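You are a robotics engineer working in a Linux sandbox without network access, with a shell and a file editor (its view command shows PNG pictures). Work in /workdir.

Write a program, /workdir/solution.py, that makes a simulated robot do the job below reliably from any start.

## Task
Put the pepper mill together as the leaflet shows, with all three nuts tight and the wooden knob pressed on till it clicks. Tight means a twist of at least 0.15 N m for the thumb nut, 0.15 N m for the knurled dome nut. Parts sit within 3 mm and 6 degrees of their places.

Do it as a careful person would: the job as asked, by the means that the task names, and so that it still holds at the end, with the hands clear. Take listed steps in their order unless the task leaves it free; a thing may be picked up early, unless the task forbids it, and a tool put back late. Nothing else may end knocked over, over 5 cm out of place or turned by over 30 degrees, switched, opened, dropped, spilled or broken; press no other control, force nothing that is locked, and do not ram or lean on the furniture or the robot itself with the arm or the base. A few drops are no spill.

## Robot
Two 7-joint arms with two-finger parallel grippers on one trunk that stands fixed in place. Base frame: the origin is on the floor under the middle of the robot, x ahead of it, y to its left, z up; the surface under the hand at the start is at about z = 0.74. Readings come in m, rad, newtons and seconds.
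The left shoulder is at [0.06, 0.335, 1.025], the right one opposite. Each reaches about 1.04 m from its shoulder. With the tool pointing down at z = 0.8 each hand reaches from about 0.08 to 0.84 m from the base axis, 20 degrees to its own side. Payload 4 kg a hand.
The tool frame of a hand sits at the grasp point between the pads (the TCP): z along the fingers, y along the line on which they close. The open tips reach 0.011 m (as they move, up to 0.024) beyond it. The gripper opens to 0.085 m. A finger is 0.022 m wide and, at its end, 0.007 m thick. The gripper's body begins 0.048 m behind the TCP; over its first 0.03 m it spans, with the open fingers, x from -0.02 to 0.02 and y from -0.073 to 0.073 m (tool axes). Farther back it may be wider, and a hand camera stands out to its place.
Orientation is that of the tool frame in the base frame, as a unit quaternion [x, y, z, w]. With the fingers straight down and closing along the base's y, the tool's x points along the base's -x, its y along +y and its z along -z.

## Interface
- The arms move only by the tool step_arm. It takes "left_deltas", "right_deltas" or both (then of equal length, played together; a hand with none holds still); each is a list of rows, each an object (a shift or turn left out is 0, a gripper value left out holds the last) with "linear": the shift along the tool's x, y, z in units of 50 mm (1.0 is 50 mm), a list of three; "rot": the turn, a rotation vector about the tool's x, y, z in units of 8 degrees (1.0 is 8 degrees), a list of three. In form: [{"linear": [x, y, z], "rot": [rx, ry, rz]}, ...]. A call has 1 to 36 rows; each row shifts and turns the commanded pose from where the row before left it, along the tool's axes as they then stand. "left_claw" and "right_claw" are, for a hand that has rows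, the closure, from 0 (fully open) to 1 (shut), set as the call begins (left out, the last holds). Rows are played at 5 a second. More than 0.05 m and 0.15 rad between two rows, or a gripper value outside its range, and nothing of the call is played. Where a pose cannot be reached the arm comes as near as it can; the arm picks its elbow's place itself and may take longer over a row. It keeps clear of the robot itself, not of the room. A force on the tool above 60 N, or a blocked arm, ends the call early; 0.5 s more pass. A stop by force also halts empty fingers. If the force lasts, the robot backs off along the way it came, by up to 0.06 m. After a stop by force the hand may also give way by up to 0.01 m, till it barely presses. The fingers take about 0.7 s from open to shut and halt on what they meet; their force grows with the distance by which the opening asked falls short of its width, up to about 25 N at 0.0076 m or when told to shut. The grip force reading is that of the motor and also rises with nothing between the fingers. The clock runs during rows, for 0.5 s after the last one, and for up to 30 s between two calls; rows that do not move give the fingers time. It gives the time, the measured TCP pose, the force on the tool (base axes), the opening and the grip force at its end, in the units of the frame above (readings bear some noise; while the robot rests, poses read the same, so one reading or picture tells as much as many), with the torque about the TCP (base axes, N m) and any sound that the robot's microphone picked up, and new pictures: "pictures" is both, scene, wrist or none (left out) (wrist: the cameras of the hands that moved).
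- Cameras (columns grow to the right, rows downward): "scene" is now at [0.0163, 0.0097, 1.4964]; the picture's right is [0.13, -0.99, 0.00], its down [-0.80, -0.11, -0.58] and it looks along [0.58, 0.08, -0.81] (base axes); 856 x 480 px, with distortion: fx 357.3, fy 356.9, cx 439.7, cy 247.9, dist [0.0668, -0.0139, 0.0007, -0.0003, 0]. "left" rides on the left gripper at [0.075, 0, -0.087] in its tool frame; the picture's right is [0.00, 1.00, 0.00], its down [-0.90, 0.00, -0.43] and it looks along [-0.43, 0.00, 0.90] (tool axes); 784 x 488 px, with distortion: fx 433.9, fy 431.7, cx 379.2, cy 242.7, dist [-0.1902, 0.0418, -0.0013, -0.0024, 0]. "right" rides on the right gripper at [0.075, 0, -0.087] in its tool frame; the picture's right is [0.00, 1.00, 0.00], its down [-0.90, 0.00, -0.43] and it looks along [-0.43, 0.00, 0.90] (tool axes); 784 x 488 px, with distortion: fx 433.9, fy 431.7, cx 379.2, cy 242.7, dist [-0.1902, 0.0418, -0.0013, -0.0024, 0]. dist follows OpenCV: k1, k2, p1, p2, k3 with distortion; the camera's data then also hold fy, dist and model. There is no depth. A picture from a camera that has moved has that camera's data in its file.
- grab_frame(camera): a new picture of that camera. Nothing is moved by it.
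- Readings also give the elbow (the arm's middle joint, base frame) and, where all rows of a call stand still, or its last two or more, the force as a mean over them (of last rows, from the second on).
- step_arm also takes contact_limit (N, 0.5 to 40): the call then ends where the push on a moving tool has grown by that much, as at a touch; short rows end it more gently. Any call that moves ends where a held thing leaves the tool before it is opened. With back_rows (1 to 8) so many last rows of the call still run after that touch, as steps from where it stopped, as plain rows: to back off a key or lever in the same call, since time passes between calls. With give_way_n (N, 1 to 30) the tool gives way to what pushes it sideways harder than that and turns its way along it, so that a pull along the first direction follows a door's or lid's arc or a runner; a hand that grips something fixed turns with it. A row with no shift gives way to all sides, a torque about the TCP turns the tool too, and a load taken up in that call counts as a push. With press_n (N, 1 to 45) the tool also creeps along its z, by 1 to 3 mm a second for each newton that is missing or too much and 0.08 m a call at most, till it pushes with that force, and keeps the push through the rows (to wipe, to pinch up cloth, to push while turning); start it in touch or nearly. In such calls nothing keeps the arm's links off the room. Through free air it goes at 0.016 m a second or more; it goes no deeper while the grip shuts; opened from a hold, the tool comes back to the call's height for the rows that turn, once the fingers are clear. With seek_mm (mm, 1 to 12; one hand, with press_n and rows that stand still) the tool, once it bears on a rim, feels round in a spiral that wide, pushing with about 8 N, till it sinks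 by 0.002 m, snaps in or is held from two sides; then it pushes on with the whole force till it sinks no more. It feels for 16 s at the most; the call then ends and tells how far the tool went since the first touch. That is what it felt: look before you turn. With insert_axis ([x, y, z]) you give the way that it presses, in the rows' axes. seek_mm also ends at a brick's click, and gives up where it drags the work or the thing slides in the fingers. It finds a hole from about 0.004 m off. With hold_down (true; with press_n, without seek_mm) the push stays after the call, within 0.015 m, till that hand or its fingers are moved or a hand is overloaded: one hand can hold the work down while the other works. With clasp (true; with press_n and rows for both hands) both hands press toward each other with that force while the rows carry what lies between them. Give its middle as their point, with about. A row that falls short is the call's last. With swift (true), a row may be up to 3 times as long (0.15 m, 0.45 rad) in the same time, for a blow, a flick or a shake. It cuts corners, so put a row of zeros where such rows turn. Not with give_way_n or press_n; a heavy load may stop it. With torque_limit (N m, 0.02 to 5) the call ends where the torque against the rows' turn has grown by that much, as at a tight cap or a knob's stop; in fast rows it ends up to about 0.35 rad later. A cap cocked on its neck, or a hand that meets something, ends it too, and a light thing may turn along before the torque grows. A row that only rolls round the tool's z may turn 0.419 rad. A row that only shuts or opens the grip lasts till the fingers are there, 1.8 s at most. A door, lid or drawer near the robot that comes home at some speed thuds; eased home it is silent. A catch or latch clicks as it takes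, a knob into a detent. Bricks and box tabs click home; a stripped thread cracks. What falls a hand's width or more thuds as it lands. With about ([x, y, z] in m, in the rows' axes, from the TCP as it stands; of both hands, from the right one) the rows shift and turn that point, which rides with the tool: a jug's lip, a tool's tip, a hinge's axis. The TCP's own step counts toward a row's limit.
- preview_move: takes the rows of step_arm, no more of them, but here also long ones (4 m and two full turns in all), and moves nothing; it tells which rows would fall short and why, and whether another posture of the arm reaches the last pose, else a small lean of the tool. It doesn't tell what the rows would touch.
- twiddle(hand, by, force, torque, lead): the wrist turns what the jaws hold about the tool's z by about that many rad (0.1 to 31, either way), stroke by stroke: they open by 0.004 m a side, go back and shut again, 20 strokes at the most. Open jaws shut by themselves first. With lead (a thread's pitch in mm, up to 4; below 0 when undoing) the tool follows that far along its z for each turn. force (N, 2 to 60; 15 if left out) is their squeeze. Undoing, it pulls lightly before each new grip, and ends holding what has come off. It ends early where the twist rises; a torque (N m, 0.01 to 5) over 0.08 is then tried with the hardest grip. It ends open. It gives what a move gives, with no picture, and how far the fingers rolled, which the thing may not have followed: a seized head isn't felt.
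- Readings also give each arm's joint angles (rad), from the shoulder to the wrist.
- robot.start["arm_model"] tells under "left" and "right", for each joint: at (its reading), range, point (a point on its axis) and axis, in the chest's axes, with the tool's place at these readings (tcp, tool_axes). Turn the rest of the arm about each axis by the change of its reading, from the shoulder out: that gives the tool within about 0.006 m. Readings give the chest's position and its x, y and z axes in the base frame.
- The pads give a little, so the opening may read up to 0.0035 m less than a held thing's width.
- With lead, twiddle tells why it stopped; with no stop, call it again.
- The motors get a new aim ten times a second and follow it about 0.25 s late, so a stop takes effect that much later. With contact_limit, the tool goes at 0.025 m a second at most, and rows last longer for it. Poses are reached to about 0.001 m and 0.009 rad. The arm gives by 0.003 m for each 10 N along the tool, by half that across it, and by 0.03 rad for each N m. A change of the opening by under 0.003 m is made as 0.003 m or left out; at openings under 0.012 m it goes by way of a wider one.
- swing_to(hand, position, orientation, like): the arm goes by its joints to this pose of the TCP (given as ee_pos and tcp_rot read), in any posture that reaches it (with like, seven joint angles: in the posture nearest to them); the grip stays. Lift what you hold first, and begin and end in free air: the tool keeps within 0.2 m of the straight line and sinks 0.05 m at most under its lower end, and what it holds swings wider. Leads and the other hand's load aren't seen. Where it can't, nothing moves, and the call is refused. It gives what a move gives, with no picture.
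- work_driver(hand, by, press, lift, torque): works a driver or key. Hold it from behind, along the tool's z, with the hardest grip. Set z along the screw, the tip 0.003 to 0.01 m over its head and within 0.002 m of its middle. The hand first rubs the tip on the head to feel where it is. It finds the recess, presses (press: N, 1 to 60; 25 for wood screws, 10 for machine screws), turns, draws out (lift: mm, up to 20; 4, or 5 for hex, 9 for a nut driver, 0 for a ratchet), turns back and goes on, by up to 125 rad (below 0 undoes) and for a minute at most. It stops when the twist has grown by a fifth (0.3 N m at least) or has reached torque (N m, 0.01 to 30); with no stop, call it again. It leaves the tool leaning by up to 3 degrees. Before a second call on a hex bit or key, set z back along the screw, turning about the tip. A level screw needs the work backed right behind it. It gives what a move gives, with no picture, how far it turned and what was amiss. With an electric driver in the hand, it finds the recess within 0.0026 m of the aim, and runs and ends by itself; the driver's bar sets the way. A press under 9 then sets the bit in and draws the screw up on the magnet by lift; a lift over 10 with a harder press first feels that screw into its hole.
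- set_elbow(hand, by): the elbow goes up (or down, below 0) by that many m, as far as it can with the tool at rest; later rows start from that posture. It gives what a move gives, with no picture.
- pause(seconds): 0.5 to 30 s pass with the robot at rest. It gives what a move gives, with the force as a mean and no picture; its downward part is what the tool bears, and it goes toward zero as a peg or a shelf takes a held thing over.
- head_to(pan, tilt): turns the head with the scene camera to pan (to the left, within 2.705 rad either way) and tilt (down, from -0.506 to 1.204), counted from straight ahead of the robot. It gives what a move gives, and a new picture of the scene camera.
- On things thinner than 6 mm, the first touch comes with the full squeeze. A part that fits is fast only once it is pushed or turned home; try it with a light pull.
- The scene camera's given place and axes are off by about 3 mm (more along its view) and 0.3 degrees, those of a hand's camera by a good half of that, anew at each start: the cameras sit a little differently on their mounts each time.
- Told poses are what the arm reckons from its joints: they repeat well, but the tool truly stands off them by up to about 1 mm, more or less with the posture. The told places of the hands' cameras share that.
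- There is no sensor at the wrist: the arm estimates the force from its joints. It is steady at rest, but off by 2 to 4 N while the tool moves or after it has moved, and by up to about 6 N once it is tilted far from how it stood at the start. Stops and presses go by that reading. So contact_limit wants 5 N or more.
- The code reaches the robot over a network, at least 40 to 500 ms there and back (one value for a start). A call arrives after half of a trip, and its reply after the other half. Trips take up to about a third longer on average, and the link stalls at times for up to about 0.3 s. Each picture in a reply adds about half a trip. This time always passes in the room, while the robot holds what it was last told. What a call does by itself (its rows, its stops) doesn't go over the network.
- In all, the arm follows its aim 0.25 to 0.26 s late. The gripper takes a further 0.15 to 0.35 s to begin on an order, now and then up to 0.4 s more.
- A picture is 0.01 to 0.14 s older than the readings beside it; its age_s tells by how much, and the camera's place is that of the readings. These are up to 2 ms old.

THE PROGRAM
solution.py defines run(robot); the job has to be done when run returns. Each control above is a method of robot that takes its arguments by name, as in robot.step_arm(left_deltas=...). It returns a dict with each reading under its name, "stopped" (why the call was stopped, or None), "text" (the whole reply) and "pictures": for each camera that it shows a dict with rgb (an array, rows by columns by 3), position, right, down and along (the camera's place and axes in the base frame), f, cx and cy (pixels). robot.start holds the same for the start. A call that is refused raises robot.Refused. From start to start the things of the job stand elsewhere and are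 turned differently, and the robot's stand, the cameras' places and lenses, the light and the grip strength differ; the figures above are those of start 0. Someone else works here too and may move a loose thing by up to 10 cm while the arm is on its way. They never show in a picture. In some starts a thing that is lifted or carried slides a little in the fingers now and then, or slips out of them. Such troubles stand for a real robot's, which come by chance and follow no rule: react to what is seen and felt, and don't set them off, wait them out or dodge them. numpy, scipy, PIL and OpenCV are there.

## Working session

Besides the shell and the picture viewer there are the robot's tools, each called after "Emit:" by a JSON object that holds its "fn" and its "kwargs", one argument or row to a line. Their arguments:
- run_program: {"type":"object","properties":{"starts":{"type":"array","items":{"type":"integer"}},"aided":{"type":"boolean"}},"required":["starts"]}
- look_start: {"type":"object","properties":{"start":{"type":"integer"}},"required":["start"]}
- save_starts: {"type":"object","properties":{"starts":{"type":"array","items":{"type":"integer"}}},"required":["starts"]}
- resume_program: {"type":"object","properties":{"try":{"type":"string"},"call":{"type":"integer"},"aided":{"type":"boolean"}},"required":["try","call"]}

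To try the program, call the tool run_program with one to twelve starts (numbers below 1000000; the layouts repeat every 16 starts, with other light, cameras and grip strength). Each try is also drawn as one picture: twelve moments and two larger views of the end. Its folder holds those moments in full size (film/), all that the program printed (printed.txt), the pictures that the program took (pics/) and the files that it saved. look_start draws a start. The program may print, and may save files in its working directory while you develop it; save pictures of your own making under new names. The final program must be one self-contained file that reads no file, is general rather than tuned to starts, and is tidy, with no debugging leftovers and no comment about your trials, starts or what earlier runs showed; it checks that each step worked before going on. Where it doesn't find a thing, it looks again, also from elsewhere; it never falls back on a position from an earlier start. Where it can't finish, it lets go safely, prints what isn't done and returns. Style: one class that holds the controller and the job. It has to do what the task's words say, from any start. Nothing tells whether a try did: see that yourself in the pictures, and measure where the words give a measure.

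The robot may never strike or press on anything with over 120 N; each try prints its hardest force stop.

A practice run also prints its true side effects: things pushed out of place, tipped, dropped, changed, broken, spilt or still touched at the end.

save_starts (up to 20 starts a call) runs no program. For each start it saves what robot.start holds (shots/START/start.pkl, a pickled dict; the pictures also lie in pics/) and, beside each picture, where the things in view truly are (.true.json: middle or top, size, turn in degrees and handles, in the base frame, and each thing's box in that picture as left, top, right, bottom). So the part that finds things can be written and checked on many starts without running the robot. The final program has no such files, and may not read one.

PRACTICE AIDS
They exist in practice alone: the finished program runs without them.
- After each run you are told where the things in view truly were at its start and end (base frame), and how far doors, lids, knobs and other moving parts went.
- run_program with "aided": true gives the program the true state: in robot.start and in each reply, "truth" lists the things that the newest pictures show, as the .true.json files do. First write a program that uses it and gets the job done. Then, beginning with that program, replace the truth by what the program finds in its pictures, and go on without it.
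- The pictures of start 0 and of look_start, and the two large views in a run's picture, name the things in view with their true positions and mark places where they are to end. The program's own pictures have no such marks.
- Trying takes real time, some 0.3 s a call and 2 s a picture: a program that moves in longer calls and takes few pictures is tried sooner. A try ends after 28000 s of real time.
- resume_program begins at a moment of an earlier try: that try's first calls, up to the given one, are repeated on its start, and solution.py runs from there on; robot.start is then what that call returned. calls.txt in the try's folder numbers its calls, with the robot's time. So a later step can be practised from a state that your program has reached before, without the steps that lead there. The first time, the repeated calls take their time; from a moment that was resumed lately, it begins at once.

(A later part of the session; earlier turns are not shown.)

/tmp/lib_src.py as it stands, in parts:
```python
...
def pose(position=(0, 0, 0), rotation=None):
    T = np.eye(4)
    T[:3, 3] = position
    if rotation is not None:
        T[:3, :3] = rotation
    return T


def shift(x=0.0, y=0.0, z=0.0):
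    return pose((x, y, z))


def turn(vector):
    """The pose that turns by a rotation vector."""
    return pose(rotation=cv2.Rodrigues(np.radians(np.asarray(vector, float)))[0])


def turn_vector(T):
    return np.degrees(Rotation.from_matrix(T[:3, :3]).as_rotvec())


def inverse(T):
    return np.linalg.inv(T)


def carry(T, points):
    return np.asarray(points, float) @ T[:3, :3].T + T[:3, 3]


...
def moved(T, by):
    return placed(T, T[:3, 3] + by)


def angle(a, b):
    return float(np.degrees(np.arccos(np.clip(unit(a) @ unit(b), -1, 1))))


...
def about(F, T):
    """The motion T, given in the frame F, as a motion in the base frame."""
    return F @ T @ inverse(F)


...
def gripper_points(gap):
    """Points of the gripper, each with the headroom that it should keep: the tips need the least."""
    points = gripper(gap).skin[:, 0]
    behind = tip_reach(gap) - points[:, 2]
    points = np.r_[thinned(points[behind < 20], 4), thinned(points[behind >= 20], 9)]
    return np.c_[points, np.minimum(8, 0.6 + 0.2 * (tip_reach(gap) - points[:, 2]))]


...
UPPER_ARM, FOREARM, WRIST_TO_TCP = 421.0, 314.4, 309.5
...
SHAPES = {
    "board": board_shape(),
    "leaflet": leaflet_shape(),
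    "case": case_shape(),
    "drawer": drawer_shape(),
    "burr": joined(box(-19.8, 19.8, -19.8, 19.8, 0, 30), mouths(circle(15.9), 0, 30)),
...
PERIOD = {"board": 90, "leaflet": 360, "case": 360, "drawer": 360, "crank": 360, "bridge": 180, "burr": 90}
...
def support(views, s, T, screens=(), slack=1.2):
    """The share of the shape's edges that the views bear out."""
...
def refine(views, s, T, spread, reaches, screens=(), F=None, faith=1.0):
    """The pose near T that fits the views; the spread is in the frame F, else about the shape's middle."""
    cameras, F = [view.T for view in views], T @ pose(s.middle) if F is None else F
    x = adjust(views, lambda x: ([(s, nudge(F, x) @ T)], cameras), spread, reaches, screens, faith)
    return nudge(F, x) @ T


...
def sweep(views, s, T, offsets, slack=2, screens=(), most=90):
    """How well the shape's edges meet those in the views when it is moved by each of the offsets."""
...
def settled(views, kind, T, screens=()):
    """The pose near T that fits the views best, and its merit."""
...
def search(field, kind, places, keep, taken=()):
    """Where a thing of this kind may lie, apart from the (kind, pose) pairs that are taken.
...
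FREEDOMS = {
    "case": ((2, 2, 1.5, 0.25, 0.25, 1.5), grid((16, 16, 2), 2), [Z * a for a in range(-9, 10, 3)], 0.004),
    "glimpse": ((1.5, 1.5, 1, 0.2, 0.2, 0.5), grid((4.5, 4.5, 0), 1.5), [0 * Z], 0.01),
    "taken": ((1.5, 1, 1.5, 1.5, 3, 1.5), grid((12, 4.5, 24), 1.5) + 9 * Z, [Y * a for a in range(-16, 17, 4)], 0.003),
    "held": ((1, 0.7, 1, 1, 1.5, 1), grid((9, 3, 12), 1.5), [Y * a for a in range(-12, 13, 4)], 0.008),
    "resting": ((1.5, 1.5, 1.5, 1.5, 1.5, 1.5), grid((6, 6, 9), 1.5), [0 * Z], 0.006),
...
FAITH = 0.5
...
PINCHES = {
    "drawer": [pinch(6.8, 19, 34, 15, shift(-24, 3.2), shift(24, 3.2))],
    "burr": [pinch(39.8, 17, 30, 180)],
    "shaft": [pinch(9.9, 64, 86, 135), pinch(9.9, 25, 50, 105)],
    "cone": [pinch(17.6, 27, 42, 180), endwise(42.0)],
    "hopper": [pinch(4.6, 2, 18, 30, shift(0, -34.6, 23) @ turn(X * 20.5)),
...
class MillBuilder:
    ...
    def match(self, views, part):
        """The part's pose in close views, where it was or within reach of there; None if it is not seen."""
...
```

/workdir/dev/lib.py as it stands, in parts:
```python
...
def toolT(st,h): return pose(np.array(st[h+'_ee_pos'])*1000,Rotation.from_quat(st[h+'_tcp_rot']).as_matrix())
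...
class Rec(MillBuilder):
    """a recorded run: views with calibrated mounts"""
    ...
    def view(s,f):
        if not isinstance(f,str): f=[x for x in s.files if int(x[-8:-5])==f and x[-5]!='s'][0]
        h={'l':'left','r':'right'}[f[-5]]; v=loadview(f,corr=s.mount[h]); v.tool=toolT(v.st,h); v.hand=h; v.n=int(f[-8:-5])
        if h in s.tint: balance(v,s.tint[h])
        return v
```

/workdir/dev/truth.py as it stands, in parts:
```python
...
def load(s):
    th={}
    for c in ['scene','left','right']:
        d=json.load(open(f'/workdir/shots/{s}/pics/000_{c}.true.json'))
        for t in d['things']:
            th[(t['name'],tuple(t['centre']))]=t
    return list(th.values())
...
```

```bash
cd /workdir; cat > /tmp/e.py <<'E'
from lib import *
import re,collections
gaps=collections.defaultdict(list); lows=collections.defaultdict(list)
for f in sorted(glob.glob('/workdir/runs/01[467]_*/log.txt')):
    run=f.split('/')[-2]; lines=open(f).read().split('\n')
    for i,l in enumerate(lines):
        m=re.match(r'   # gripped (\w+) ([\d.]+)',l)
        if m:
            g=re.search(r' g([\d.]+)/',lines[i+1])
            if g and 'take' in lines[i+1] and 'let_go' not in lines[i+1]: gaps[m[1]].append((round(float(g[1])-float(m[2]),1),run[4:].replace('start','')))
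        m=re.match(r'   # match (\w+) (.*)',l)
        if m:
            c=[(float(a),np.array(b.split(),float),float(t)) for a,b,t in re.findall(r'([\d.]+) \[([^\]]*)\] T(\d+)',m[2])]
            sc,p,t=max(c,key=lambda e:e[0]); k=m[1]; s=SHAPES[k]
            if sc>0.25 and (t<3 or t>177 or k not in PERIOD):
                T=pose(p)@turn(Y*t)@pose(-s.middle); low=carry(T,s.skin[:,0])[:,2].min()
                fl=min((740,748,756),key=lambda z:abs(z-low)); lows[k].append((round(low-fl,1),sc,int(t),run[-2:]))
for k,v in gaps.items():
    v.sort(); print(k,len(v),v[:4],v[-2:])
for k,v in lows.items():
    d=np.array([e[0] for e in v]); print(k,len(v),'med',np.median(d),'p10/90',np.percentile(d,[10,90]).round(1),[ (float(e[0]),)+e[1:] for e in v if abs(e[0])>2])
E
dev/py /tmp/e.py; grep -n "watch\|STOP\|TROUBLE" runs/017_start63/log.txt | head -30 | cut -c1-330
```

```text
drawer 37 [(-0.6, '7'), (-0.5, '2'), (-0.5, '5'), (-0.4, '4')] [(0.0, '63'), (0.0, '9')]
nut 59 [(-24.7, '5'), (-24.4, '41'), (-24.4, '58'), (-24.4, '58')] [(0.0, '7'), (0.0, '7')]
burr 29 [(0.0, '11'), (0.0, '11'), (0.0, '13'), (0.0, '15')] [(0.0, '63'), (0.0, '7')]
shaft 31 [(-4.7, '62'), (-4.4, '13'), (-4.4, '63'), (0.0, '11')] [(0.0, '62'), (0.0, '7')]
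cone 25 [(0.0, '11'), (0.0, '15'), (0.0, '32'), (0.0, '33')] [(0.0, '62'), (0.0, '7')]
hopper 25 [(-0.4, '33'), (-0.4, '50'), (-0.2, '44'), (0.0, '11')] [(0.0, '62'), (0.0, '7')]
bridge 25 [(0.0, '11'), (0.0, '15'), (0.0, '32'), (0.0, '33')] [(0.0, '62'), (0.0, '7')]
bush 29 [(0.0, '11'), (0.0, '32'), (0.0, '33'), (0.0, '34')] [(0.0, '62'), (0.0, '7')]
collar 17 [(0.0, '11'), (0.0, '32'), (0.0, '33'), (0.0, '34')] [(0.0, '62'), (0.0, '7')]
crank 20 [(0.0, '11'), (0.0, '11'), (0.0, '32'), (0.0, '33')] [(0.0, '62'), (0.0, '7')]
knob 16 [(0.0, '32'), (0.0, '33'), (0.0, '35'), (0.0, '37')] [(0.0, '7'), (0.7, '34')]
dome 18 [(0.0, '32'), (0.0, '33'), (0.0, '34'), (0.0, '35')] [(0.0, '7'), (0.0, '7')]
drawer 23 med -1.0 p10/90 [-2.2  2.8] [(-2.4, 0.5, 0, 't1'), (3.3, 0.62, 0, '33'), (3.5, 0.47, 0, '33'), (3.7, 0.61, 0, '33'), (-2.4, 0.58, 0, '45'), (-2.3, 0.67, 0, '63')]
nut 70 med -0.8 p10/90 [-3.4  0.9] [(-2.5, 0.57, 0, '15'), (-3.1, 0.56, 0, '15'), (-4.2, 0.48, 91, '15'), (-3.6, 0.51, 90, '15'), (-3.4, 0.48, 90, '15'), (-3.4, 0.45, 89, '15'), (-4.2, 0.48, 90, '15'), (-3.9, 0.45, 90, '15'), (-3.7, 0.5, 90, '15'), (-3.2, 0.43, 89, 't5'), (-2.4, 0.8, 0, '33'), (-2.2, 0.66, 0, '33'), (-2.2, 0.67, 0, '36'), (-3.6, 0.84, 0, '46'), (-4.4, 0.71, 0, '58')]
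burr 21 med -1.2 p10/90 [-2.5  0. ] [(-2.3, 0.49, 0, '13'), (-2.2, 0.44, 0, '15'), (-2.4, 0.3, 0, 't5'), (-2.5, 0.4, 0, '37'), (-2.6, 0.43, 0, '46'), (-2.8, 0.5, 0, '45'), (-2.1, 0.56, 0, '63')]
shaft 54 med -0.6 p10/90 [-4.8  0.9] [(-3.7, 0.7, 1, '33'), (-7.4, 0.49, 92, '45'), (-7.1, 0.28, 92, '45'), (-7.4, 0.34, 87, '45'), (-9.2, 0.26, 92, '45'), (-5.2, 0.31, 90, '45'), (-3.9, 0.34, 90, '45'), (-3.0, 0.41, 89, '45'), (-3.0, 0.4, 89, '45'), (-3.3, 0.39, 89, '45'), (-3.2, 0.37, 89, '45'), (-9.3, 0.34, 86, '63'), (-2.3, 0.26, 90, '63'), (-3.2, 0.32, 92, '63')]
cone 31 med -1.3 p10/90 [-3.4  0. ] [(-4.3, 0.26, 69, '15'), (-5.6, 0.49, 0, '33'), (-2.9, 0.69, 0, '36'), (-2.8, 0.61, 0, '41'), (-3.0, 0.52, 96, '41'), (-2.7, 0.57, 96, '41'), (-3.4, 0.64, 0, '46'), (-3.0, 0.67, 0, '46'), (-3.4, 0.64, 0, '46')]
hopper 26 med -1.05 p10/90 [-2.4  0.4] [(-2.4, 0.51, 0, '15'), (-3.4, 0.55, 11, '33'), (-2.1, 0.53, 0, '36'), (-3.9, 0.47, 0, '37'), (-2.4, 0.53, 0, '46')]
bridge 27 med -1.0 p10/90 [-2.1  0.7] [(-2.5, 0.61, 0, '15'), (3.8, 0.66, 0, '32'), (-2.2, 0.76, 0, '41'), (-2.5, 0.47, 1, '39')]
bush 31 med -0.8 p10/90 [-2.  1.] [(-2.3, 0.77, 0, '33'), (-2.5, 0.87, 0, '41'), (-2.1, 0.47, 66, '62')]
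collar 17 med 0.0 p10/90 [-2.   1.1] [(-2.2, 0.36, 0, '33'), (-2.3, 0.62, 0, '41')]
crank 30 med -0.4 p10/90 [-3.   2.6] [(3.2, 0.45, 2, '11'), (-2.9, 0.8, 0, '33'), (-3.1, 0.78, 0, '41'), (-3.0, 0.71, 0, '41'), (-2.8, 0.72, 0, '41'), (-2.4, 0.73, 0, '41'), (-2.6, 0.71, 0, '41'), (-2.5, 0.74, 0, '41'), (-2.6, 0.78, 0, '41'), (-2.9, 0.74, 0, '41'), (2.1, 0.71, 0, '44'), (4.9, 0.52, 0, '39'), (-3.6, 0.75, 0, '45'), (2.6, 0.72, 0, '52'), (3.0, 0.67, 0, '57'), (-3.2, 0.78, 0, '62')]
knob 18 med 0.6 p10/90 [-0.8  2. ] [(2.2, 0.85, 0, '34'), (2.6, 0.84, 0, '50')]
dome 22 med -0.05 p10/90 [-1.8  1.2] [(-2.7, 0.39, 0, '45'), (-2.3, 0.28, 85, '57'), (2.1, 0.5, 25, '57')]
56:   # watch right [330 -30  48] 2.22 [0.5 0.5]
57:34 t=109.9 w=820 step_arm travel<watch<fit<assemble<persist<build {'right_deltas': 16, 'right_claw': 0.0} r:[439.8, -52.3, 977.2] F[0.4, 2.3, 0.8] g85.1/0.1 q67=[0.668, -2.478] 
61:37 t=115.5 w=835 step_arm steer<slide<slide_in<fit<assemble<persist {'left_deltas': 7, 'contact_limit': 7} l:[405.7, 53.1, 815.1] F[-0.7, 0.9, 2.2] g6.7/38.4 q67=[0.728, -1.836] STOP stopped in row 3 (left hand): the force on the tool changed by as much as was asked; the commanded pose now lies on the row's line, as far along
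65:40 t=120.5 w=847 step_arm steer<slide<slide_in<fit<assemble<persist {'left_deltas': 10, 'contact_limit': 7} l:[405.9, 52.9, 814.1] F[0.9, 1.4, 0.4] g6.7/39.2 q67=[0.726, -1.84] STOP stopped in row 4 (left hand): the force on the tool changed by as much as was asked; the commanded pose now lies on the row's line, as far along 
66:41 t=121.9 w=849 step_arm steer<slide<slide_in<fit<assemble<persist {'left_deltas': 9, 'contact_limit': 7} l:[406.3, 54.0, 813.1] F[0.8, 0.9, 0.5] g6.7/39.1 q67=[0.717, -1.826] STOP stopped in row 3 (left hand): the force on the tool changed by as much as was asked; the commanded pose now lies on the row's line, as far along 
67:42 t=123.4 w=852 step_arm steer<slide<slide_in<fit<assemble<persist {'left_deltas': 10, 'contact_limit': 7} l:[407.8, 53.5, 812.3] F[-0.3, -0.6, 1.3] g6.7/38.5 q67=[0.717, -1.826] STOP stopped in row 3 (left hand): the force on the tool changed by as much as was asked; the commanded pose now lies on the row's line, as far alo
71:45 t=128.2 w=866 step_arm steer<slide<slide_in<fit<assemble<persist {'left_deltas': 8, 'contact_limit': 7} l:[407.2, 53.9, 811.4] F[0.5, 0.4, 0.4] g6.7/38.6 q67=[0.716, -1.826] STOP stopped in row 3 (left hand): the force on the tool changed by as much as was asked; the commanded pose now lies on the row's line, as far along 
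72:46 t=129.6 w=868 step_arm steer<slide<slide_in<fit<assemble<persist {'left_deltas': 8, 'contact_limit': 7} l:[407.3, 54.0, 810.5] F[-0.9, 0.8, 0.3] g6.7/38.8 q67=[0.707, -1.822] STOP stopped in row 3 (left hand): the force on the tool changed by as much as was asked; the commanded pose now lies on the row's line, as far along
73:47 t=131.2 w=872 step_arm steer<slide<slide_in<fit<assemble<persist {'left_deltas': 9, 'contact_limit': 7} l:[407.8, 54.2, 809.8] F[1.2, 2.0, 0.4] g6.7/38.7 q67=[0.705, -1.817] STOP stopped in row 3 (left hand): the force on the tool changed by as much as was asked; the commanded pose now lies on the row's line, as far along 
77:50 t=135.5 w=883 step_arm steer<slide<slide_in<fit<assemble<persist {'left_deltas': 8, 'contact_limit': 7} l:[407.0, 53.7, 808.1] F[1.1, 1.4, -0.3] g6.7/38.7 q67=[0.707, -1.834] STOP stopped in row 4 (left hand): the force on the tool changed by as much as was asked; the commanded pose now lies on the row's line, as far along
78:51 t=137.1 w=885 step_arm steer<slide<slide_in<fit<assemble<persist {'left_deltas': 8, 'contact_limit': 7} l:[407.0, 55.1, 805.0] F[0.0, -0.8, 0.6] g6.7/39.0 q67=[0.719, -1.854] STOP stopped in row 4 (left hand): the force on the tool changed by as much as was asked; the commanded pose now lies on the row's line, as far along
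79:52 t=138.9 w=888 step_arm steer<slide<slide_in<fit<assemble<persist {'left_deltas': 8, 'contact_limit': 7} l:[409.5, 54.2, 802.8] F[1.1, 1.5, 1.5] g6.7/38.6 q67=[0.737, -1.871] STOP stopped in row 4 (left hand): the force on the tool changed by as much as was asked; the commanded pose now lies on the row's line, as far along 
83:55 t=143.2 w=898 step_arm steer<slide<slide_in<fit<assemble<persist {'left_deltas': 4, 'contact_limit': 7} l:[408.0, 54.4, 801.1] F[0.5, -0.5, -0.4] g6.7/39.0 q67=[0.719, -1.873] STOP stopped in row 4 (left hand): the force on the tool changed by as much as was asked; the commanded pose now lies on the row's line, as far alon
84:56 t=144.9 w=900 step_arm steer<slide<slide_in<fit<assemble<persist {'left_deltas': 3, 'contact_limit': 7} l:[407.2, 54.9, 798.9] F[0.8, 1.0, 1.2] g6.7/39.1 q67=[0.703, -1.861] STOP stopped in row 3 (left hand): the force on the tool changed by as much as was asked; the commanded pose now lies on the row's line, as far along 
85:57 t=146.6 w=902 step_arm steer<slide<slide_in<fit<assemble<persist {'left_deltas': 5, 'contact_limit': 7} l:[413.6, 55.2, 797.4] F[1.2, 0.6, 0.6] g6.7/38.6 q67=[0.733, -1.857] STOP stopped in row 5 (left hand): the force on the tool changed by as much as was asked; the commanded pose now lies on the row's line, as far along 
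120:   # TROUBLE drawer the drawer did not go in
125:   # watch right [330 -20  72] 2.98 [0.3 0.3]
126:89 t=203.3 w=1016 step_arm travel<watch<fit<assemble<persist<build {'right_deltas': 15, 'right_claw': 0.0} r:[445.2, -115.4, 904.7] F[0.2, 1.1, 1.2] g85.1/0.1 q67=[0.503, -0.639] 
165:   # watch right [330 -30  48] 2.95 [0.5 0.9]
166:121 t=260.0 w=1127 step_arm travel<watch<push_drawer<assemble<persist<build {'right_deltas': 16, 'right_claw': 0.0} r:[441.7, -51.8, 976.2] F[-0.3, 1.0, 1.1] g85.1/0.0 q67=[0.67, -2.443] 
196:   # watch right [240 -30  62] 1.23 [0.5 0.5]
197:143 t=318.2 w=1215 step_arm travel<watch<fit<assemble<persist<build {'right_deltas': 17, 'right_claw': 0.0} r:[531.2, -17.9, 946.0] F[1.4, 1.7, -0.3] g85.1/0.0 q67=[0.405, -1.883] 
235:   # watch right [240  30  62] 1.24 [0.5 0.5]
236:171 t=389.6 w=1323 step_arm travel<watch<fit<assemble<persist<build {'right_deltas': 18, 'right_claw': 0.0} r:[630.9, -17.4, 934.7] F[1.5, 0.6, 1.1] g85.1/0.2 q67=[1.6, -1.309] 
246:179 t=402.4 w=1348 step_arm steer<lower<pass_ledge<lower<fit<assemble {'left_deltas': 7, 'contact_limit': 6.0} l:[581.6, 64.8, 914.8] F[0.1, -0.3, 2.2] g5.6/37.8 q67=[1.22, -2.121] STOP stopped in row 6 (left hand): the force on the tool changed by as much as was asked; the commanded pose now lies on the row's line, as far a
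254:185 t=410.8 w=1364 step_arm steer<lower<pass_ledge<lower<fit<assemble {'left_deltas': 7, 'contact_limit': 6.0} l:[582.1, 64.9, 914.7] F[1.7, 1.6, 1.2] g5.6/37.1 q67=[1.234, -2.114] STOP stopped in row 6 (left hand): the force on the tool changed by as much as was asked; the commanded pose now lies on the row's line, as far a
259:189 t=415.9 w=1372 step_arm steer<lower<pass_ledge<lower<fit<assemble {'left_deltas': 7, 'contact_limit': 6.0} l:[582.0, 64.1, 914.6] F[0.9, 0.6, 2.0] g5.6/36.8 q67=[1.23, -2.119] STOP stopped in row 5 (left hand): the force on the tool changed by as much as was asked; the commanded pose now lies on the row's line, as far al
267:195 t=424.5 w=1390 step_arm steer<lower<pass_ledge<lower<fit<assemble {'left_deltas': 7, 'contact_limit': 6.0} l:[582.5, 66.1, 914.8] F[1.0, 0.5, 2.8] g5.6/36.8 q67=[1.248, -2.105] STOP stopped in row 7 (left hand): the force on the tool changed by as much as was asked; the commanded pose now lies on the row's line, as far a
272:199 t=429.9 w=1397 step_arm steer<lower<pass_ledge<lower<fit<assemble {'left_deltas': 7, 'contact_limit': 6.0} l:[583.2, 64.7, 914.6] F[1.3, 0.3, 3.0] g5.6/37.1 q67=[1.251, -2.105] STOP stopped in row 6 (left hand): the force on the tool changed by as much as was asked; the commanded pose now lies on the row's line, as far a
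277:203 t=435.1 w=1407 step_arm steer<lower<pass_ledge<lower<fit<assemble {'left_deltas': 7, 'contact_limit': 6.0} l:[581.2, 65.5, 914.7] F[1.4, 0.1, 2.3] g5.2/37.2 q67=[1.248, -2.103] STOP stopped in row 5 (left hand): the force on the tool changed by as much as was asked; the commanded pose now lies on the row's line, as far a
```

```bash
cd /workdir; cat dev/mt.py dev/lib.py; sed -n 55,62p runs/017_start63/log.txt | cut -c1-700; grep -c "other arm" runs/01[467]*/log.txt | grep -v ":0"; grep -h "other arm" runs/017_start63/log.txt | head -3 | cut -c1-900
```

```text
"""mt.py run,kind,n1,n2[,tilt]...: match on recorded close views, starting near the true place"""
from lib import *
for spec in sys.argv[1:]:
    run,kind,a,b,*rest=spec.split(','); r=Rec(run); cks=sorted(glob.glob(r.d+'/ck_*.pkl')); vars(r).update(pickle.load(open([c for c in cks[1:] if int(c[-7:-4])<=int(a)][-1],'rb')))
    views=[r.view(int(n)) for n in (a,b)]
    for v in views: v.screens+=r.screens()
    ts=[t for v in views for t in v.truth if NAMES.get(t['name'])==kind]; t=min(ts,key=lambda t:norm(project(views[0],np.array(t['centre'])*1000)-views[0].centre)); c=np.array(t['centre'])*1000
    T=pose(c+(3,-2,0))@turn(Y*float(rest[0] if rest else 0))@pose(-SHAPES[kind].middle)
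    r.loose=[p for p in r.loose if p.kind!=kind]; r.where=lambda k,T:f"e{norm(carry(T,SHAPES[k].middle)-c):.0f} T{angle(T[:3,2],Z):.0f} b{bearing(T[:3,2]):.0f}"; r.say=lambda *a:print(spec,'true tilt',t['tilt'],*a)
    P=r.match(views,SimpleNamespace(kind=kind,T=T)); print('   ->',None if P is None else r.where(kind,P))
import glob,pickle,sys,time,json
_src=''.join(open(f).read() for f in sorted(glob.glob('/workdir/src/[a-y]_*.py'))); open('/tmp/lib_src.py','w').write(_src); exec(compile(_src,'/tmp/lib_src.py','exec'))
from meas import L,tile
np.set_printoptions(precision=2,suppress=True,linewidth=200)
NAMES={'pepper mill case':'case','mill drawer':'drawer','square outer burr':'burr','mill shaft':'shaft','cone burr':'cone','copper hopper':'hopper','mill bridge':'bridge','brass bush':'bush','steel collar':'collar','mill crank':'crank','thumb nut':'nut','knurled dome nut':'dome','wooden crank knob':'knob'}
MID={'case':(0,5,67.5),'drawer':(0,44.5,17),'burr':(0,0,15),'shaft':(0,0,54.5),'cone':(0,0,21),'hopper':(0,0,20),'bridge':(0,0,4),'bush':(0,0,8.5),'collar':(0,0,4),'crank':(37.5,0,13),'nut':(0,0,7),'dome':(0,0,9.5),'knob':(0,0,17)}
def tpose(t):
    k=NAMES[t['name']]; return pose(np.array(t['centre'])*1000)@turn(Z*t['yaw'])@pose(-np.array(MID[k],float))
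def toolT(st,h): return pose(np.array(st[h+'_ee_pos'])*1000,Rotation.from_quat(st[h+'_tcp_rot']).as_matrix())
def loadview(f,h=None,corr=np.eye(4)):
    a=L(f); v=make_view(a['pic'],corr); v.raw=a['pic']['rgb']; v.truth=a.get('truth'); v.st=a['st']
    v.screens=[(gripper(a['st'][k+'_finger_gap']*1000),toolT(a['st'],k)) for k in('left','right')]
    return v
def overlay(v,things,size=420,pad=12,screens=(),gamma=0.7,box=None,dots=True):
    pts=[]
    for k,(s,T) in enumerate(things):
        p,w=outline(v,s,T,[*screens,*things[:k],*things[k+1:]])
        if len(p):
            px,n=in_picture(v,T,s.edges[p]); o,c=nearest_edges(v,px,n,2.0); pts.append(np.c_[px,o,c])
    pts=np.concatenate(pts) if pts else np.array([[392,244,0,0.]])
    lo,hi=(pts[:,:2].min(0)-pad,pts[:,:2].max(0)+pad) if box is None else (np.array(box[:2]),np.array(box[2:]))
    k=size/max(hi-lo); c=(lo+hi)/2; wh=np.ceil((hi-lo)*k).astype(int)
    M=np.array([[-k,0,wh[0]/2+k*c[0]],[0,-k,wh[1]/2+k*c[1]]])
    im=cv2.warpAffine((255*(v.raw/255.)**gamma).astype(np.uint8),M,tuple(wh),flags=cv2.INTER_CUBIC)
    for x,y,o,cl in pts if dots else []:
        q=M@[x,y,1]; cv2.circle(im,(int(q[0]*16),int(q[1]*16)),16,(0,255,0) if abs(o)<0.8 and cl>0.3 else (255,0,255) if cl>0.3 else (0,120,255),-1,cv2.LINE_AA,4)
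    return im
def label(im,t):
    cv2.putText(im,t,(2,12),0,0.45,(0,0,0),3); cv2.putText(im,t,(2,12),0,0.45,(255,255,0),1); return im
def show(T): return f"p{T[:3,3]} tilt {angle(T[:3,2],Z):.1f} yaw {bearing(T[:3,0]):.1f}"

def startview(s,h):
    st=pickle.load(open(f'/workdir/shots/{s}/start.pkl','rb')); v=make_view(st['pictures'][h]); v.raw=st['pictures'][h]['rgb']; v.st=st; return v
class Rec(MillBuilder):
    """a recorded run: views with calibrated mounts"""
    def __init__(s,d):
        s.d=d='/workdir/runs/'+d; s.files=sorted(glob.glob(d+'/v[0-9]*.pkl')); s.mount={h:np.eye(4) for h in HANDS}; s.tint={}
        ck=sorted(glob.glob(d+'/ck_*.pkl')); v=pickle.load(open(ck[-1],'rb')) if ck else {}
        if isinstance(v,dict) and v.get('tint'): s.mount,s.tint=v['mount'],v['tint']; return
        for h in HANDS:
            vs=[s.view(f) for f in [f for f in s.files if f[-5]==h[0]][:3]]; s.state=vs[0].st; s.calibrate(h,vs)
    def say(s,*a): pass
    def view(s,f):
        if not isinstance(f,str): f=[x for x in s.files if int(x[-8:-5])==f and x[-5]!='s'][0]
        h={'l':'left','r':'right'}[f[-5]]; v=loadview(f,corr=s.mount[h]); v.tool=toolT(v.st,h); v.hand=h; v.n=int(f[-8:-5])
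        if h in s.tint: balance(v,s.tint[h])
        return v
33 t=105.4 w=812 step_arm travel<bring<fit<assemble<persist<build {'left_deltas': 30} l:[405.6, 52.1, 820.0] F[0.8, 0.0, 1.7] g6.7/38.7 q67=[0.74, -1.841] 
   # watch right [330 -30  48] 2.22 [0.5 0.5]
34 t=109.9 w=820 step_arm travel<watch<fit<assemble<persist<build {'right_deltas': 16, 'right_claw': 0.0} r:[439.8, -52.3, 977.2] F[0.4, 2.3, 0.8] g85.1/0.1 q67=[0.668, -2.478] 
35 t=109.9 w=822 grab_frame gauge<fit<assemble<persist<build {'camera': 'left'} 
36 t=109.9 w=826 grab_frame gauge<fit<assemble<persist<build {'camera': 'right'} 
   # gauge drawer case 0.72 d[-0.9 -0.5 -0.1] -0.4 | HELD 0.46 [   7.9 -175.2   42.9] lean[0.4 0. ] y0.3 d[-6.1 -0.2 -2.4]
37 t=115.5 w=835 step_arm steer<slide<slide_in<fit<assemble<persist {'left_deltas': 7, 'contact_limit': 7} l:[405.7, 53.1, 815.1] F[-0.7, 0.9, 2.2] g6.7/38.4 q67=[0.728, -1.836] STOP stopped in row 3 (left hand): the force on the tool changed by as much as was asked; the commanded pose now lies on the row's line, as far along as the tool got stopped in row 3 (left hand): the force on the tool changed by as much as was asked; the commanded pose now lies on the row's line, as far along as the tool got
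38 t=115.5 w=838 grab_frame gauge<slide_in<fit<assemble<persist {'camera': 'left'} 
runs/017_start63/log.txt:1
85 t=190.0 w=999 step_arm fit<assemble<persist<build {'left_deltas': 2} l:[414.5, 48.8, 794.6] F[-1.2, 0.7, 0.4] g6.7/39.1 q67=[0.841, -2.463]  left hand out of reach, approached as far as the arm can: row 1 (row 1: the arm would meet the other arm; short by 0.003 m and 0.0 rad)
```

```bash
cd /workdir; cat > /tmp/e.py <<'E'
from lib import *
from scipy.spatial import cKDTree
import pickle
def segs(st,h):
    T=toolT(st,h); w=T[:3,3]-WRIST_TO_TCP*T[:3,2]; e=np.array(st[h+'_elbow'])*1000
    t=np.linspace(0,1,30)[:,None]
    return T[:3,3]+t*(w-T[:3,3]), w+t*(e-w), carry(T,gripper_points(round(st[h+'_finger_gap']*1000))[:,:3])
res=[]
for g in sorted(glob.glob('/workdir/runs/01[67]_*/g*.pkl')):
    d=pickle.load(open(g,'rb')); run=g.split('/')[-2]
    f=glob.glob(f'/workdir/runs/{run}/v{d["ns"][1]:03d}[lr].pkl')
    st=pickle.load(open(f[0],'rb'))['st']; a,b=segs(st,'left'),segs(st,'right')
    D=lambda p,q:cKDTree(p).query(q)[0].min()
    res.append((D(a[2],b[2]),D(a[0],b[0]),min(D(a[1],b[2]),D(b[1],a[2])),D(a[1],b[1]),run[4:],d['ns'][1],d['name']))
for col in range(4):
    seen=set(); print('col',col)
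    for r in sorted(res,key=lambda r:r[col]):
        if (r[4],r[6]) not in seen and len(seen)<7 and 'nut' not in r[6][-3:]: seen.add((r[4],r[6])); print('  ',np.round(r[:4]),*r[4:])
print([ (np.round(r[:4]),r[5]) for r in res if r[4]=='start63' and r[5]<60])
E
dev/py /tmp/e.py
```

```text
col 0
   [  1.  75.  36. 219.] start63 64 drawer
   [ 21. 117. 190. 289.] start41 220 hopper
   [ 23. 112. 149. 281.] start34 68 drawer
   [ 23.  96. 156. 272.] start35 166 cone burr
   [ 24. 100. 162. 252.] start33 195 cone burr
   [ 24. 118. 158. 291.] start37 94 drawer
   [ 24. 120. 159. 292.] start46 72 drawer
col 1
   [  1.  75.  36. 219.] start63 69 drawer
   [ 26.  96. 154. 268.] start44 99 outer burr
   [ 23.  96. 156. 272.] start35 166 cone burr
   [ 31.  96. 145. 247.] start50 98 outer burr
   [ 32.  96. 162. 270.] start33 135 outer burr
   [ 41.  96. 194. 255.] start50 359 bush
   [ 42.  97. 205. 275.] start63 182 shaft
col 2
   [  1.  75.  36. 219.] start63 69 drawer
   [ 27. 103.  83. 228.] start35 48 drawer
   [ 28. 104.  84. 225.] start47 49 drawer
   [ 31. 113.  97. 182.] start49 75 drawer
   [ 43. 121. 104. 262.] start52 73 drawer
   [ 42. 119. 105. 219.] start45 54 drawer
   [ 56. 129. 107. 276.] start36 73 drawer
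col 3
   [ 31. 113.  97. 182.] start49 75 drawer
   [ 44.  99. 161. 209.] start32 227 bridge
   [ 46. 120. 107. 216.] start45 59 drawer
   [ 39. 100. 175. 218.] start35 520 knob
   [ 37. 108. 104. 218.] start47 63 drawer
   [  1.  75.  36. 219.] start63 69 drawer
   [ 47. 102. 178. 219.] start50 220 bridge
[(array([ 28., 111.,  96., 241.]), 36), (array([ 30., 112.,  96., 243.]), 39), (array([ 31., 112.,  96., 244.]), 44), (array([ 32., 114.,  98., 247.]), 49), (array([ 23., 104.,  80., 234.]), 54), (array([ 24., 103.,  77., 235.]), 59)]
```

```bash
cd /workdir; cat > /tmp/e2.py <<'E'
from lib import *
import re
out=[]
for f in sorted(glob.glob('/workdir/runs/01[467]_*/log.txt')):
    run=f.split('/')[-2]; lines=open(f).read().split('\n'); r=None; ns=[]
    for l in lines:
        m=re.match(r'(\d+) .*grab_frame study',l)
        if m: ns.append(int(m[1]))
        m=re.match(r'   # match (nut|bush) (.*)',l)
        if m:
            c=[(float(a),np.array(b.split(),float),float(t)) for a,b,t in re.findall(r'([\d.]+) \[([^\]]*)\] T(\d+)',m[2])]
            sc,p,t=max(c,key=lambda e:e[0]); k=m[1]; s=SHAPES[k]
            if sc>0.25 and (t<10 or t>170) and (run[:3]=='017' or t>170 or run[-2:] in ('46','33')):
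                r=r or Rec(run); views=[r.view(n) for n in ns[-2:]]
                T=pose(p)@turn(Y*(0 if t<90 else 180))@pose(-s.middle)
                w=PINCHES[k][0]; F=T@about(shift(z=(w.low+w.high)/2),turn(X*180))
                a,A=settled(views,k,T); b,B=settled(views,k,F)
                print(run[4:],ns[-1],k,f'T{t:.0f} {a:.2f} z{carry(A,s.middle)[2]:.1f} | flip {b:.2f} T{angle(B[:3,2],Z):.0f} z{carry(B,s.middle)[2]:.1f} ratio {b/a:.2f}',flush=True)
E
dev/py /tmp/e2.py
```

```text
start5 340 nut T180 0.49 z747.7 | flip 0.52 T0 z743.4 ratio 1.07
start5 345 nut T180 0.41 z745.2 | flip 0.44 T0 z741.3 ratio 1.06
start33 272 nut T0 0.73 z752.5 | flip 0.46 T180 z756.5 ratio 0.63
start33 321 nut T0 0.60 z744.6 | flip 0.37 T180 z748.6 ratio 0.62
start33 375 bush T0 0.72 z745.9 | flip 0.43 T180 z754.2 ratio 0.60
start46 259 nut T0 0.82 z753.8 | flip 0.52 T180 z757.9 ratio 0.64
start46 273 nut T0 0.76 z743.2 | flip 0.47 T180 z747.2 ratio 0.62
start46 323 nut T1 0.79 z753.8 | flip 0.50 T180 z757.9 ratio 0.63
start39 280 nut T0 0.29 z754.3 | flip 0.19 T180 z757.4 ratio 0.65
start39 335 nut T0 0.31 z746.9 | flip 0.19 T180 z750.5 ratio 0.63
start39 388 bush T0 0.46 z755.4 | flip 0.30 T180 z763.3 ratio 0.66
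start43 24 nut T0 0.69 z744.9 | flip 0.43 T180 z749.0 ratio 0.62
start50 243 nut T0 0.75 z747.9 | flip 0.47 T180 z752.0 ratio 0.63
start50 296 nut T0 0.76 z755.8 | flip 0.47 T180 z760.0 ratio 0.61
start50 345 bush T0 0.75 z757.6 | flip 0.42 T180 z766.1 ratio 0.57
start52 236 nut T0 0.54 z754.6 | flip 0.40 T180 z757.7 ratio 0.74
start52 286 nut T0 0.45 z746.2 | flip 0.27 T180 z750.3 ratio 0.60
start52 337 bush T0 0.56 z748.3 | flip 0.31 T180 z756.0 ratio 0.55
start56 239 nut T0 0.80 z753.0 | flip 0.51 T180 z757.1 ratio 0.63
start56 289 nut T0 0.72 z745.2 | flip 0.47 T180 z749.2 ratio 0.65
start56 340 bush T0 0.53 z746.3 | flip 0.31 T180 z754.6 ratio 0.58
start57 241 nut T0 0.67 z747.8 | flip 0.47 T180 z752.1 ratio 0.71
start57 290 nut T0 0.72 z747.6 | flip 0.47 T180 z751.5 ratio 0.65
start57 339 bush T0 0.70 z757.6 | flip 0.39 T180 z766.6 ratio 0.56
start58 257 nut T0 0.79 z746.3 | flip 0.51 T180 z750.4 ratio 0.65
start58 272 nut T0 0.71 z746.2 | flip 0.46 T180 z750.4 ratio 0.65
start58 340 nut T0 0.72 z742.4 | flip 0.69 T180 z746.4 ratio 0.96
start62 263 nut T0 0.61 z745.4 | flip 0.39 T180 z749.4 ratio 0.63
start62 312 nut T0 0.48 z753.1 | flip 0.30 T173 z756.8 ratio 0.63
```

```bash
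cd /workdir; cat dev/gv.py | head -30; cat > /tmp/e.py <<'E'
from lib import *
run='017_start63'; r=Rec(run)
for n in (36,39,44):
    d=pickle.load(open(f'{r.d}/g{n:03d}.pkl','rb')); views=[r.view(k) for k in d['ns']]
    for v,T in zip(views,d['cams']): v.T=T
    T,Fr,fr=d['before'][-1]; F=T@Fr; s=SHAPES['drawer']; scr=[(SHAPES['case'],d['poses'][0])]
    spread,offsets,turns,toll=FREEDOMS['taken']; offsets=offsets@F[:3,:3].T
    print(n,fr,'found',support(views,s,d['poses'][-1],scr),turn_vector(inverse(F)@d['poses'][-1]@inverse(T)@F))
    for a in range(-28,29,4):
        P=about(F,turn(Y*a))@T; sc=sweep(views,s,P,offsets,2,scr,150); Q=refine(views,s,moved(P,offsets[sc.argmax()]),spread,(4,3,2,1.5),scr,F,FAITH)
        print('  ',a,f'{sc.max():.2f}',offsets[sc.argmax()]@F[:3,:3],f'{support(views,s,Q,scr):.2f}',turn_vector(inverse(F)@Q@inverse(T)@F))
    if n==39: break
E
dev/py /tmp/e.py
```

```text
"""gv.py run n [n...] : overlay of gauge results -> /tmp/a.png ; env RAW=1 no dots, SIZE, ZOOM=x,y,z,r (case frame)"""
from lib import *
import os
def things_of(g):
    names=g['names']; sh=[mill_shape(tuple(o for o in g['fitted'] if o not in names))]+[SHAPES[STEPS[o].kind] for o in names]+([SHAPES[g['held']]] if g['held'] else [])
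    return sh
def gviews(d,g):
    vs=[]
    for n,T in zip(g['ns'],g['cams']):
        f=glob.glob(f'{d}/v{n:03d}?.pkl')[0]; h={'l':'left','r':'right'}[f[-5]]; v=loadview(f,corr=g['mount'][h]); v.T0=v.T; v.T=T; v.screens+=[(SHAPES[k],P) for k,P in g['screens']]; v.hand=h; vs.append(v)
    return vs
if __name__=='__main__':
    d='/workdir/runs/'+sys.argv[1]; ims=[]
    for n in sys.argv[2:]:
        g=pickle.load(open(f'{d}/g{int(n):03d}.pkl','rb')); th=list(zip(things_of(g),g['poses']))
        for v in gviews(d,g):
            box=None
            if 'ZOOM' in os.environ:
                *c,r=map(float,os.environ['ZOOM'].split(',')); p=carry(g['poses'][0],c); q=project(v,p); k=r*v.focal[0]/norm(p-v.T[:3,3]); box=(*(q-k),*(q+k))
            ims.append(label(overlay(v,th,int(os.environ.get('SIZE',600)),box=box,dots='RAW' not in os.environ),f"{n} {g['name']} {v.hand}"))
    tile(ims,int(os.environ.get('COLS',2)))
36 taken found 0.4613356737753639 [-0.67  0.06  0.03]
   -28 0.50 [-1.5 -0.   9. ] 0.56 [ -0.15 -29.63   0.31]
   -24 0.59 [0.  0.  7.5] 0.65 [ -0.35 -22.6    0.06]
   -20 0.53 [-1.5  0.   6. ] 0.63 [  0.3  -22.12  -0.26]
   -16 0.47 [-1.5 -0.   3. ] 0.49 [  0.04 -15.63   0.3 ]
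   -12 0.44 [1.5 0.  4.5] 0.44 [  0.45 -13.13  -0.02]
   -8 0.42 [-6. -0. -6.] 0.48 [ 0.1  -6.24  0.06]
   -4 0.41 [-3. -0. -3.] 0.45 [-0.06 -6.2   0.06]
   0 0.43 [-7.5  0.  27. ] 0.42 [ 0.22 -0.14  0.12]
   4 0.39 [-4.5  0.  25.5] 0.37 [0.14 4.19 0.11]
   8 0.40 [-9.   0.  16.5] 0.37 [-0.25  7.96  0.07]
   12 0.41 [-9. -0. 15.] 0.37 [-0.42 12.28  0.05]
   16 0.37 [-9.   0.  13.5] 0.37 [-0.63 15.5   0.01]
   20 0.35 [-7.5 -0.  -3. ] 0.36 [-0.11 19.59  0.07]
   24 0.39 [-7.5  1.5  6. ] 0.42 [ 0.72 25.04  0.3 ]
   28 0.37 [-6.   1.5  3. ] 0.40 [ 0.69 27.71  0.45]
39 held found 0.4142400497067222 [0.15 0.14 0.  ]
   -28 0.49 [ 3.  -0.  13.5] 0.53 [  0.01 -29.4    0.17]
   -24 0.58 [ 4.5 -0.  12. ] 0.65 [ -0.22 -22.43  -0.15]
   -20 0.55 [ 4.5 -0.  12. ] 0.65 [ -0.2  -22.28  -0.15]
   -16 0.47 [ 3.  -0.   7.5] 0.51 [  0.42 -15.92  -0.01]
   -12 0.45 [ 3.  -0.   4.5] 0.46 [  0.11 -13.34   0.18]
   -8 0.42 [ 3.  -0.   1.5] 0.46 [ 0.5  -7.36 -0.17]
   -4 0.39 [ 4.5 -0.   1.5] 0.44 [ 0.09 -6.7  -0.03]
   0 0.41 [-1.5  0.  28.5] 0.42 [0.2  0.7  0.09]
   4 0.41 [-1.5  0.  25.5] 0.42 [0.11 2.7  0.09]
   8 0.37 [ 1.5  0.  27. ] 0.38 [ 0.16  7.57 -0.03]
   12 0.37 [-1.5  0.  -1.5] 0.36 [ 0.   12.38 -0.04]
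   16 0.36 [-1.5  0.  -4.5] 0.37 [-0.37 16.23 -0.08]
   20 0.35 [-0.   1.5  4.5] 0.37 [ 0.6  20.69  0.41]
   24 0.37 [-0.   1.5  6. ] 0.42 [ 0.65 24.76  0.29]
   28 0.36 [-4.5 -0.   0. ] 0.42 [ 0.26 27.77  0.13]
```

```bash
cd /workdir; grep -n -A12 "left the tool\|leaves" runs/017_start45/log.txt | head -24 | cut -c1-260; ls runs/017_start45/ck*; grep -n "TROUBLE" runs/01[1-7]_*/printed.txt | grep -i "left the\|slipped\|leaves\|lost" | cut -c1-170
```

```text
166:116 t=253.0 w=1105 step_arm travel<bring<fit<assemble<persist<build {'left_deltas': 21} l:[574.8, 59.9, 953.6] F[3.0, 1.6, -0.6] g0.0/27.7 q67=[1.522, -1.41] STOP stopped in row 13 (left hand): the held thing left the tool; the commanded pose is now the me
167:   # TROUBLE shaft stopped in row 13 (left hand): the held thing left the tool; the commanded pose is now the measured one
168-   # CHECKPOINT trouble 116 cpu 149
169-117 t=254.7 w=1107 pause notice_loss<recover<persist<build {'seconds': 1} 
170-118 t=256.9 w=1109 step_arm steer<clear_hands<recover<persist<build {'left_deltas': 8, 'contact_limit': 15} l:[574.4, 60.3, 993.9] F[2.1, 0.1, -0.9] g0.0/28.3 q67=[1.609, -1.447] 
171-119 t=260.9 w=1114 step_arm travel<park<clear_hands<recover<persist<build {'left_deltas': 17} l:[350.4, 500.8, 1040.4] F[3.0, 0.3, 0.9] g0.0/28.5 q67=[1.335, -0.977] 
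172-120 t=266.0 w=1120 step_arm travel<study<inspect<find<fetch<assemble {'left_deltas': 17, 'left_claw': 0.0} l:[596.0, 78.6, 913.1] F[2.6, 1.9, -0.3] g85.1/0.0 q67=[1.419, -0.719] 
173-121 t=266.0 w=1123 grab_frame study<inspect<find<fetch<assemble<persist {'camera': 'left'} 
174-122 t=270.4 w=1127 step_arm travel<study<inspect<find<fetch<assemble {'left_deltas': 17, 'left_claw': 0.0} l:[588.4, 34.9, 913.7] F[2.5, 1.0, -1.7] g85.1/0.1 q67=[1.382, 0.75] 
175-123 t=270.4 w=1128 grab_frame study<inspect<find<fetch<assemble<persist {'camera': 'left'} 
176-   # match shaft 0.06 [575.4  60.5 793.9] T0 y-99 | 0.08 [579.6  71.3 746. ] T87 y-121 | 0.04 [597.1  83.9 752.2] T93 y44 |
177-124 t=276.0 w=1135 step_arm travel<study<inspect<find<fetch<assemble {'left_deltas': 14, 'left_claw': 0.0} l:[505.5, 2.1, 1028.5] F[3.1, 1.4, -0.8] g85.1/0.0 q67=[1.452, 1.859] 
178-125 t=276.0 w=1137 grab_frame study<inspect<find<fetch<assemble<persist {'camera': 'left'} 
179-126 t=282.8 w=1142 step_arm travel<study<inspect<find<fetch<assemble {'left_deltas': 29, 'left_claw': 0.0} l:[619.0, 137.6, 1028.2] F[2.4, 1.8, -0.8] g85.1/0.1 q67=[1.693, -1.035] 
runs/017_start45/ck_000.pkl
runs/017_start45/ck_074.pkl
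runs/017_start45/ck_103.pkl
runs/017_start45/ck_116.pkl
runs/017_start45/ck_242.pkl
runs/017_start45/ck_262.pkl
runs/017_start45/ck_299.pkl
runs/017_start45/ck_306.pkl
runs/017_start45/ck_313.pkl
runs/017_start45/ck_320.pkl
runs/017_start45/ck_327.pkl
runs/012_start12/printed.txt:6:305 TROUBLE hopper stopped in row 6 (left hand): the held thing left the tool; the commanded pose is now the measured one
runs/012_start14/printed.txt:3:158 TROUBLE shaft stopped in row 12 (left hand): the held thing left the tool; the commanded pose is now the measured one
runs/012_start5/printed.txt:1:94 TROUBLE outer burr stopped in row 4 (left hand): the held thing left the tool; the commanded pose is now the measured one
runs/012_start5/printed.txt:4:273 TROUBLE hopper stopped in row 17 (left hand): the held thing left the tool; the commanded pose is now the measured one
runs/012_start8/printed.txt:2:72 TROUBLE drawer stopped in row 6 (left hand): the held thing left the tool; the commanded pose is now the measured one
runs/014_start15/printed.txt:5:512 TROUBLE right thumb nut stopped in row 10 (left hand): the held thing left the tool; the commanded pose is now the measured one
runs/014_start5/printed.txt:1:274 TROUBLE left thumb nut the nut slipped out of the fingers
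runs/014_start5/printed.txt:2:333 TROUBLE right thumb nut stopped in row 8 (right hand): the held thing left the tool; the commanded pose is now the measured one
runs/016_start33/printed.txt:1:34 TROUBLE drawer stopped in row 8 (left hand): the held thing left the tool; the commanded pose is now the measured one
runs/016_start37/printed.txt:1:210 TROUBLE hopper stopped in row 13 (left hand): the held thing left the tool; the commanded pose is now the measured one
runs/016_start41/printed.txt:1:145 TROUBLE cone burr stopped in row 10 (left hand): the held thing left the tool; the commanded pose is now the measured one
runs/016_start41/printed.txt:2:266 TROUBLE left thumb nut the nut slipped out of the fingers
runs/016_start46/printed.txt:2:266 TROUBLE left thumb nut the nut slipped out of the fingers
runs/017_start39/printed.txt:2:558 TROUBLE dome nut stopped in row 12 (right hand): the held thing left the tool; the commanded pose is now the measured one
runs/017_start45/printed.txt:1:116 TROUBLE shaft stopped in row 13 (left hand): the held thing left the tool; the commanded pose is now the measured one
runs/017_start58/printed.txt:1:32 TROUBLE drawer stopped in row 14 (left hand): the held thing left the tool; the commanded pose is now the measured one
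runs/017_start58/printed.txt:2:265 TROUBLE left thumb nut the nut slipped out of the fingers
runs/017_start58/printed.txt:3:333 TROUBLE right thumb nut the nut slipped out of the fingers
runs/017_start62/printed.txt:1:125 TROUBLE shaft the shaft slipped out of the fingers
runs/017_start63/printed.txt:2:204 TROUBLE shaft the shaft slipped out of the fingers
```

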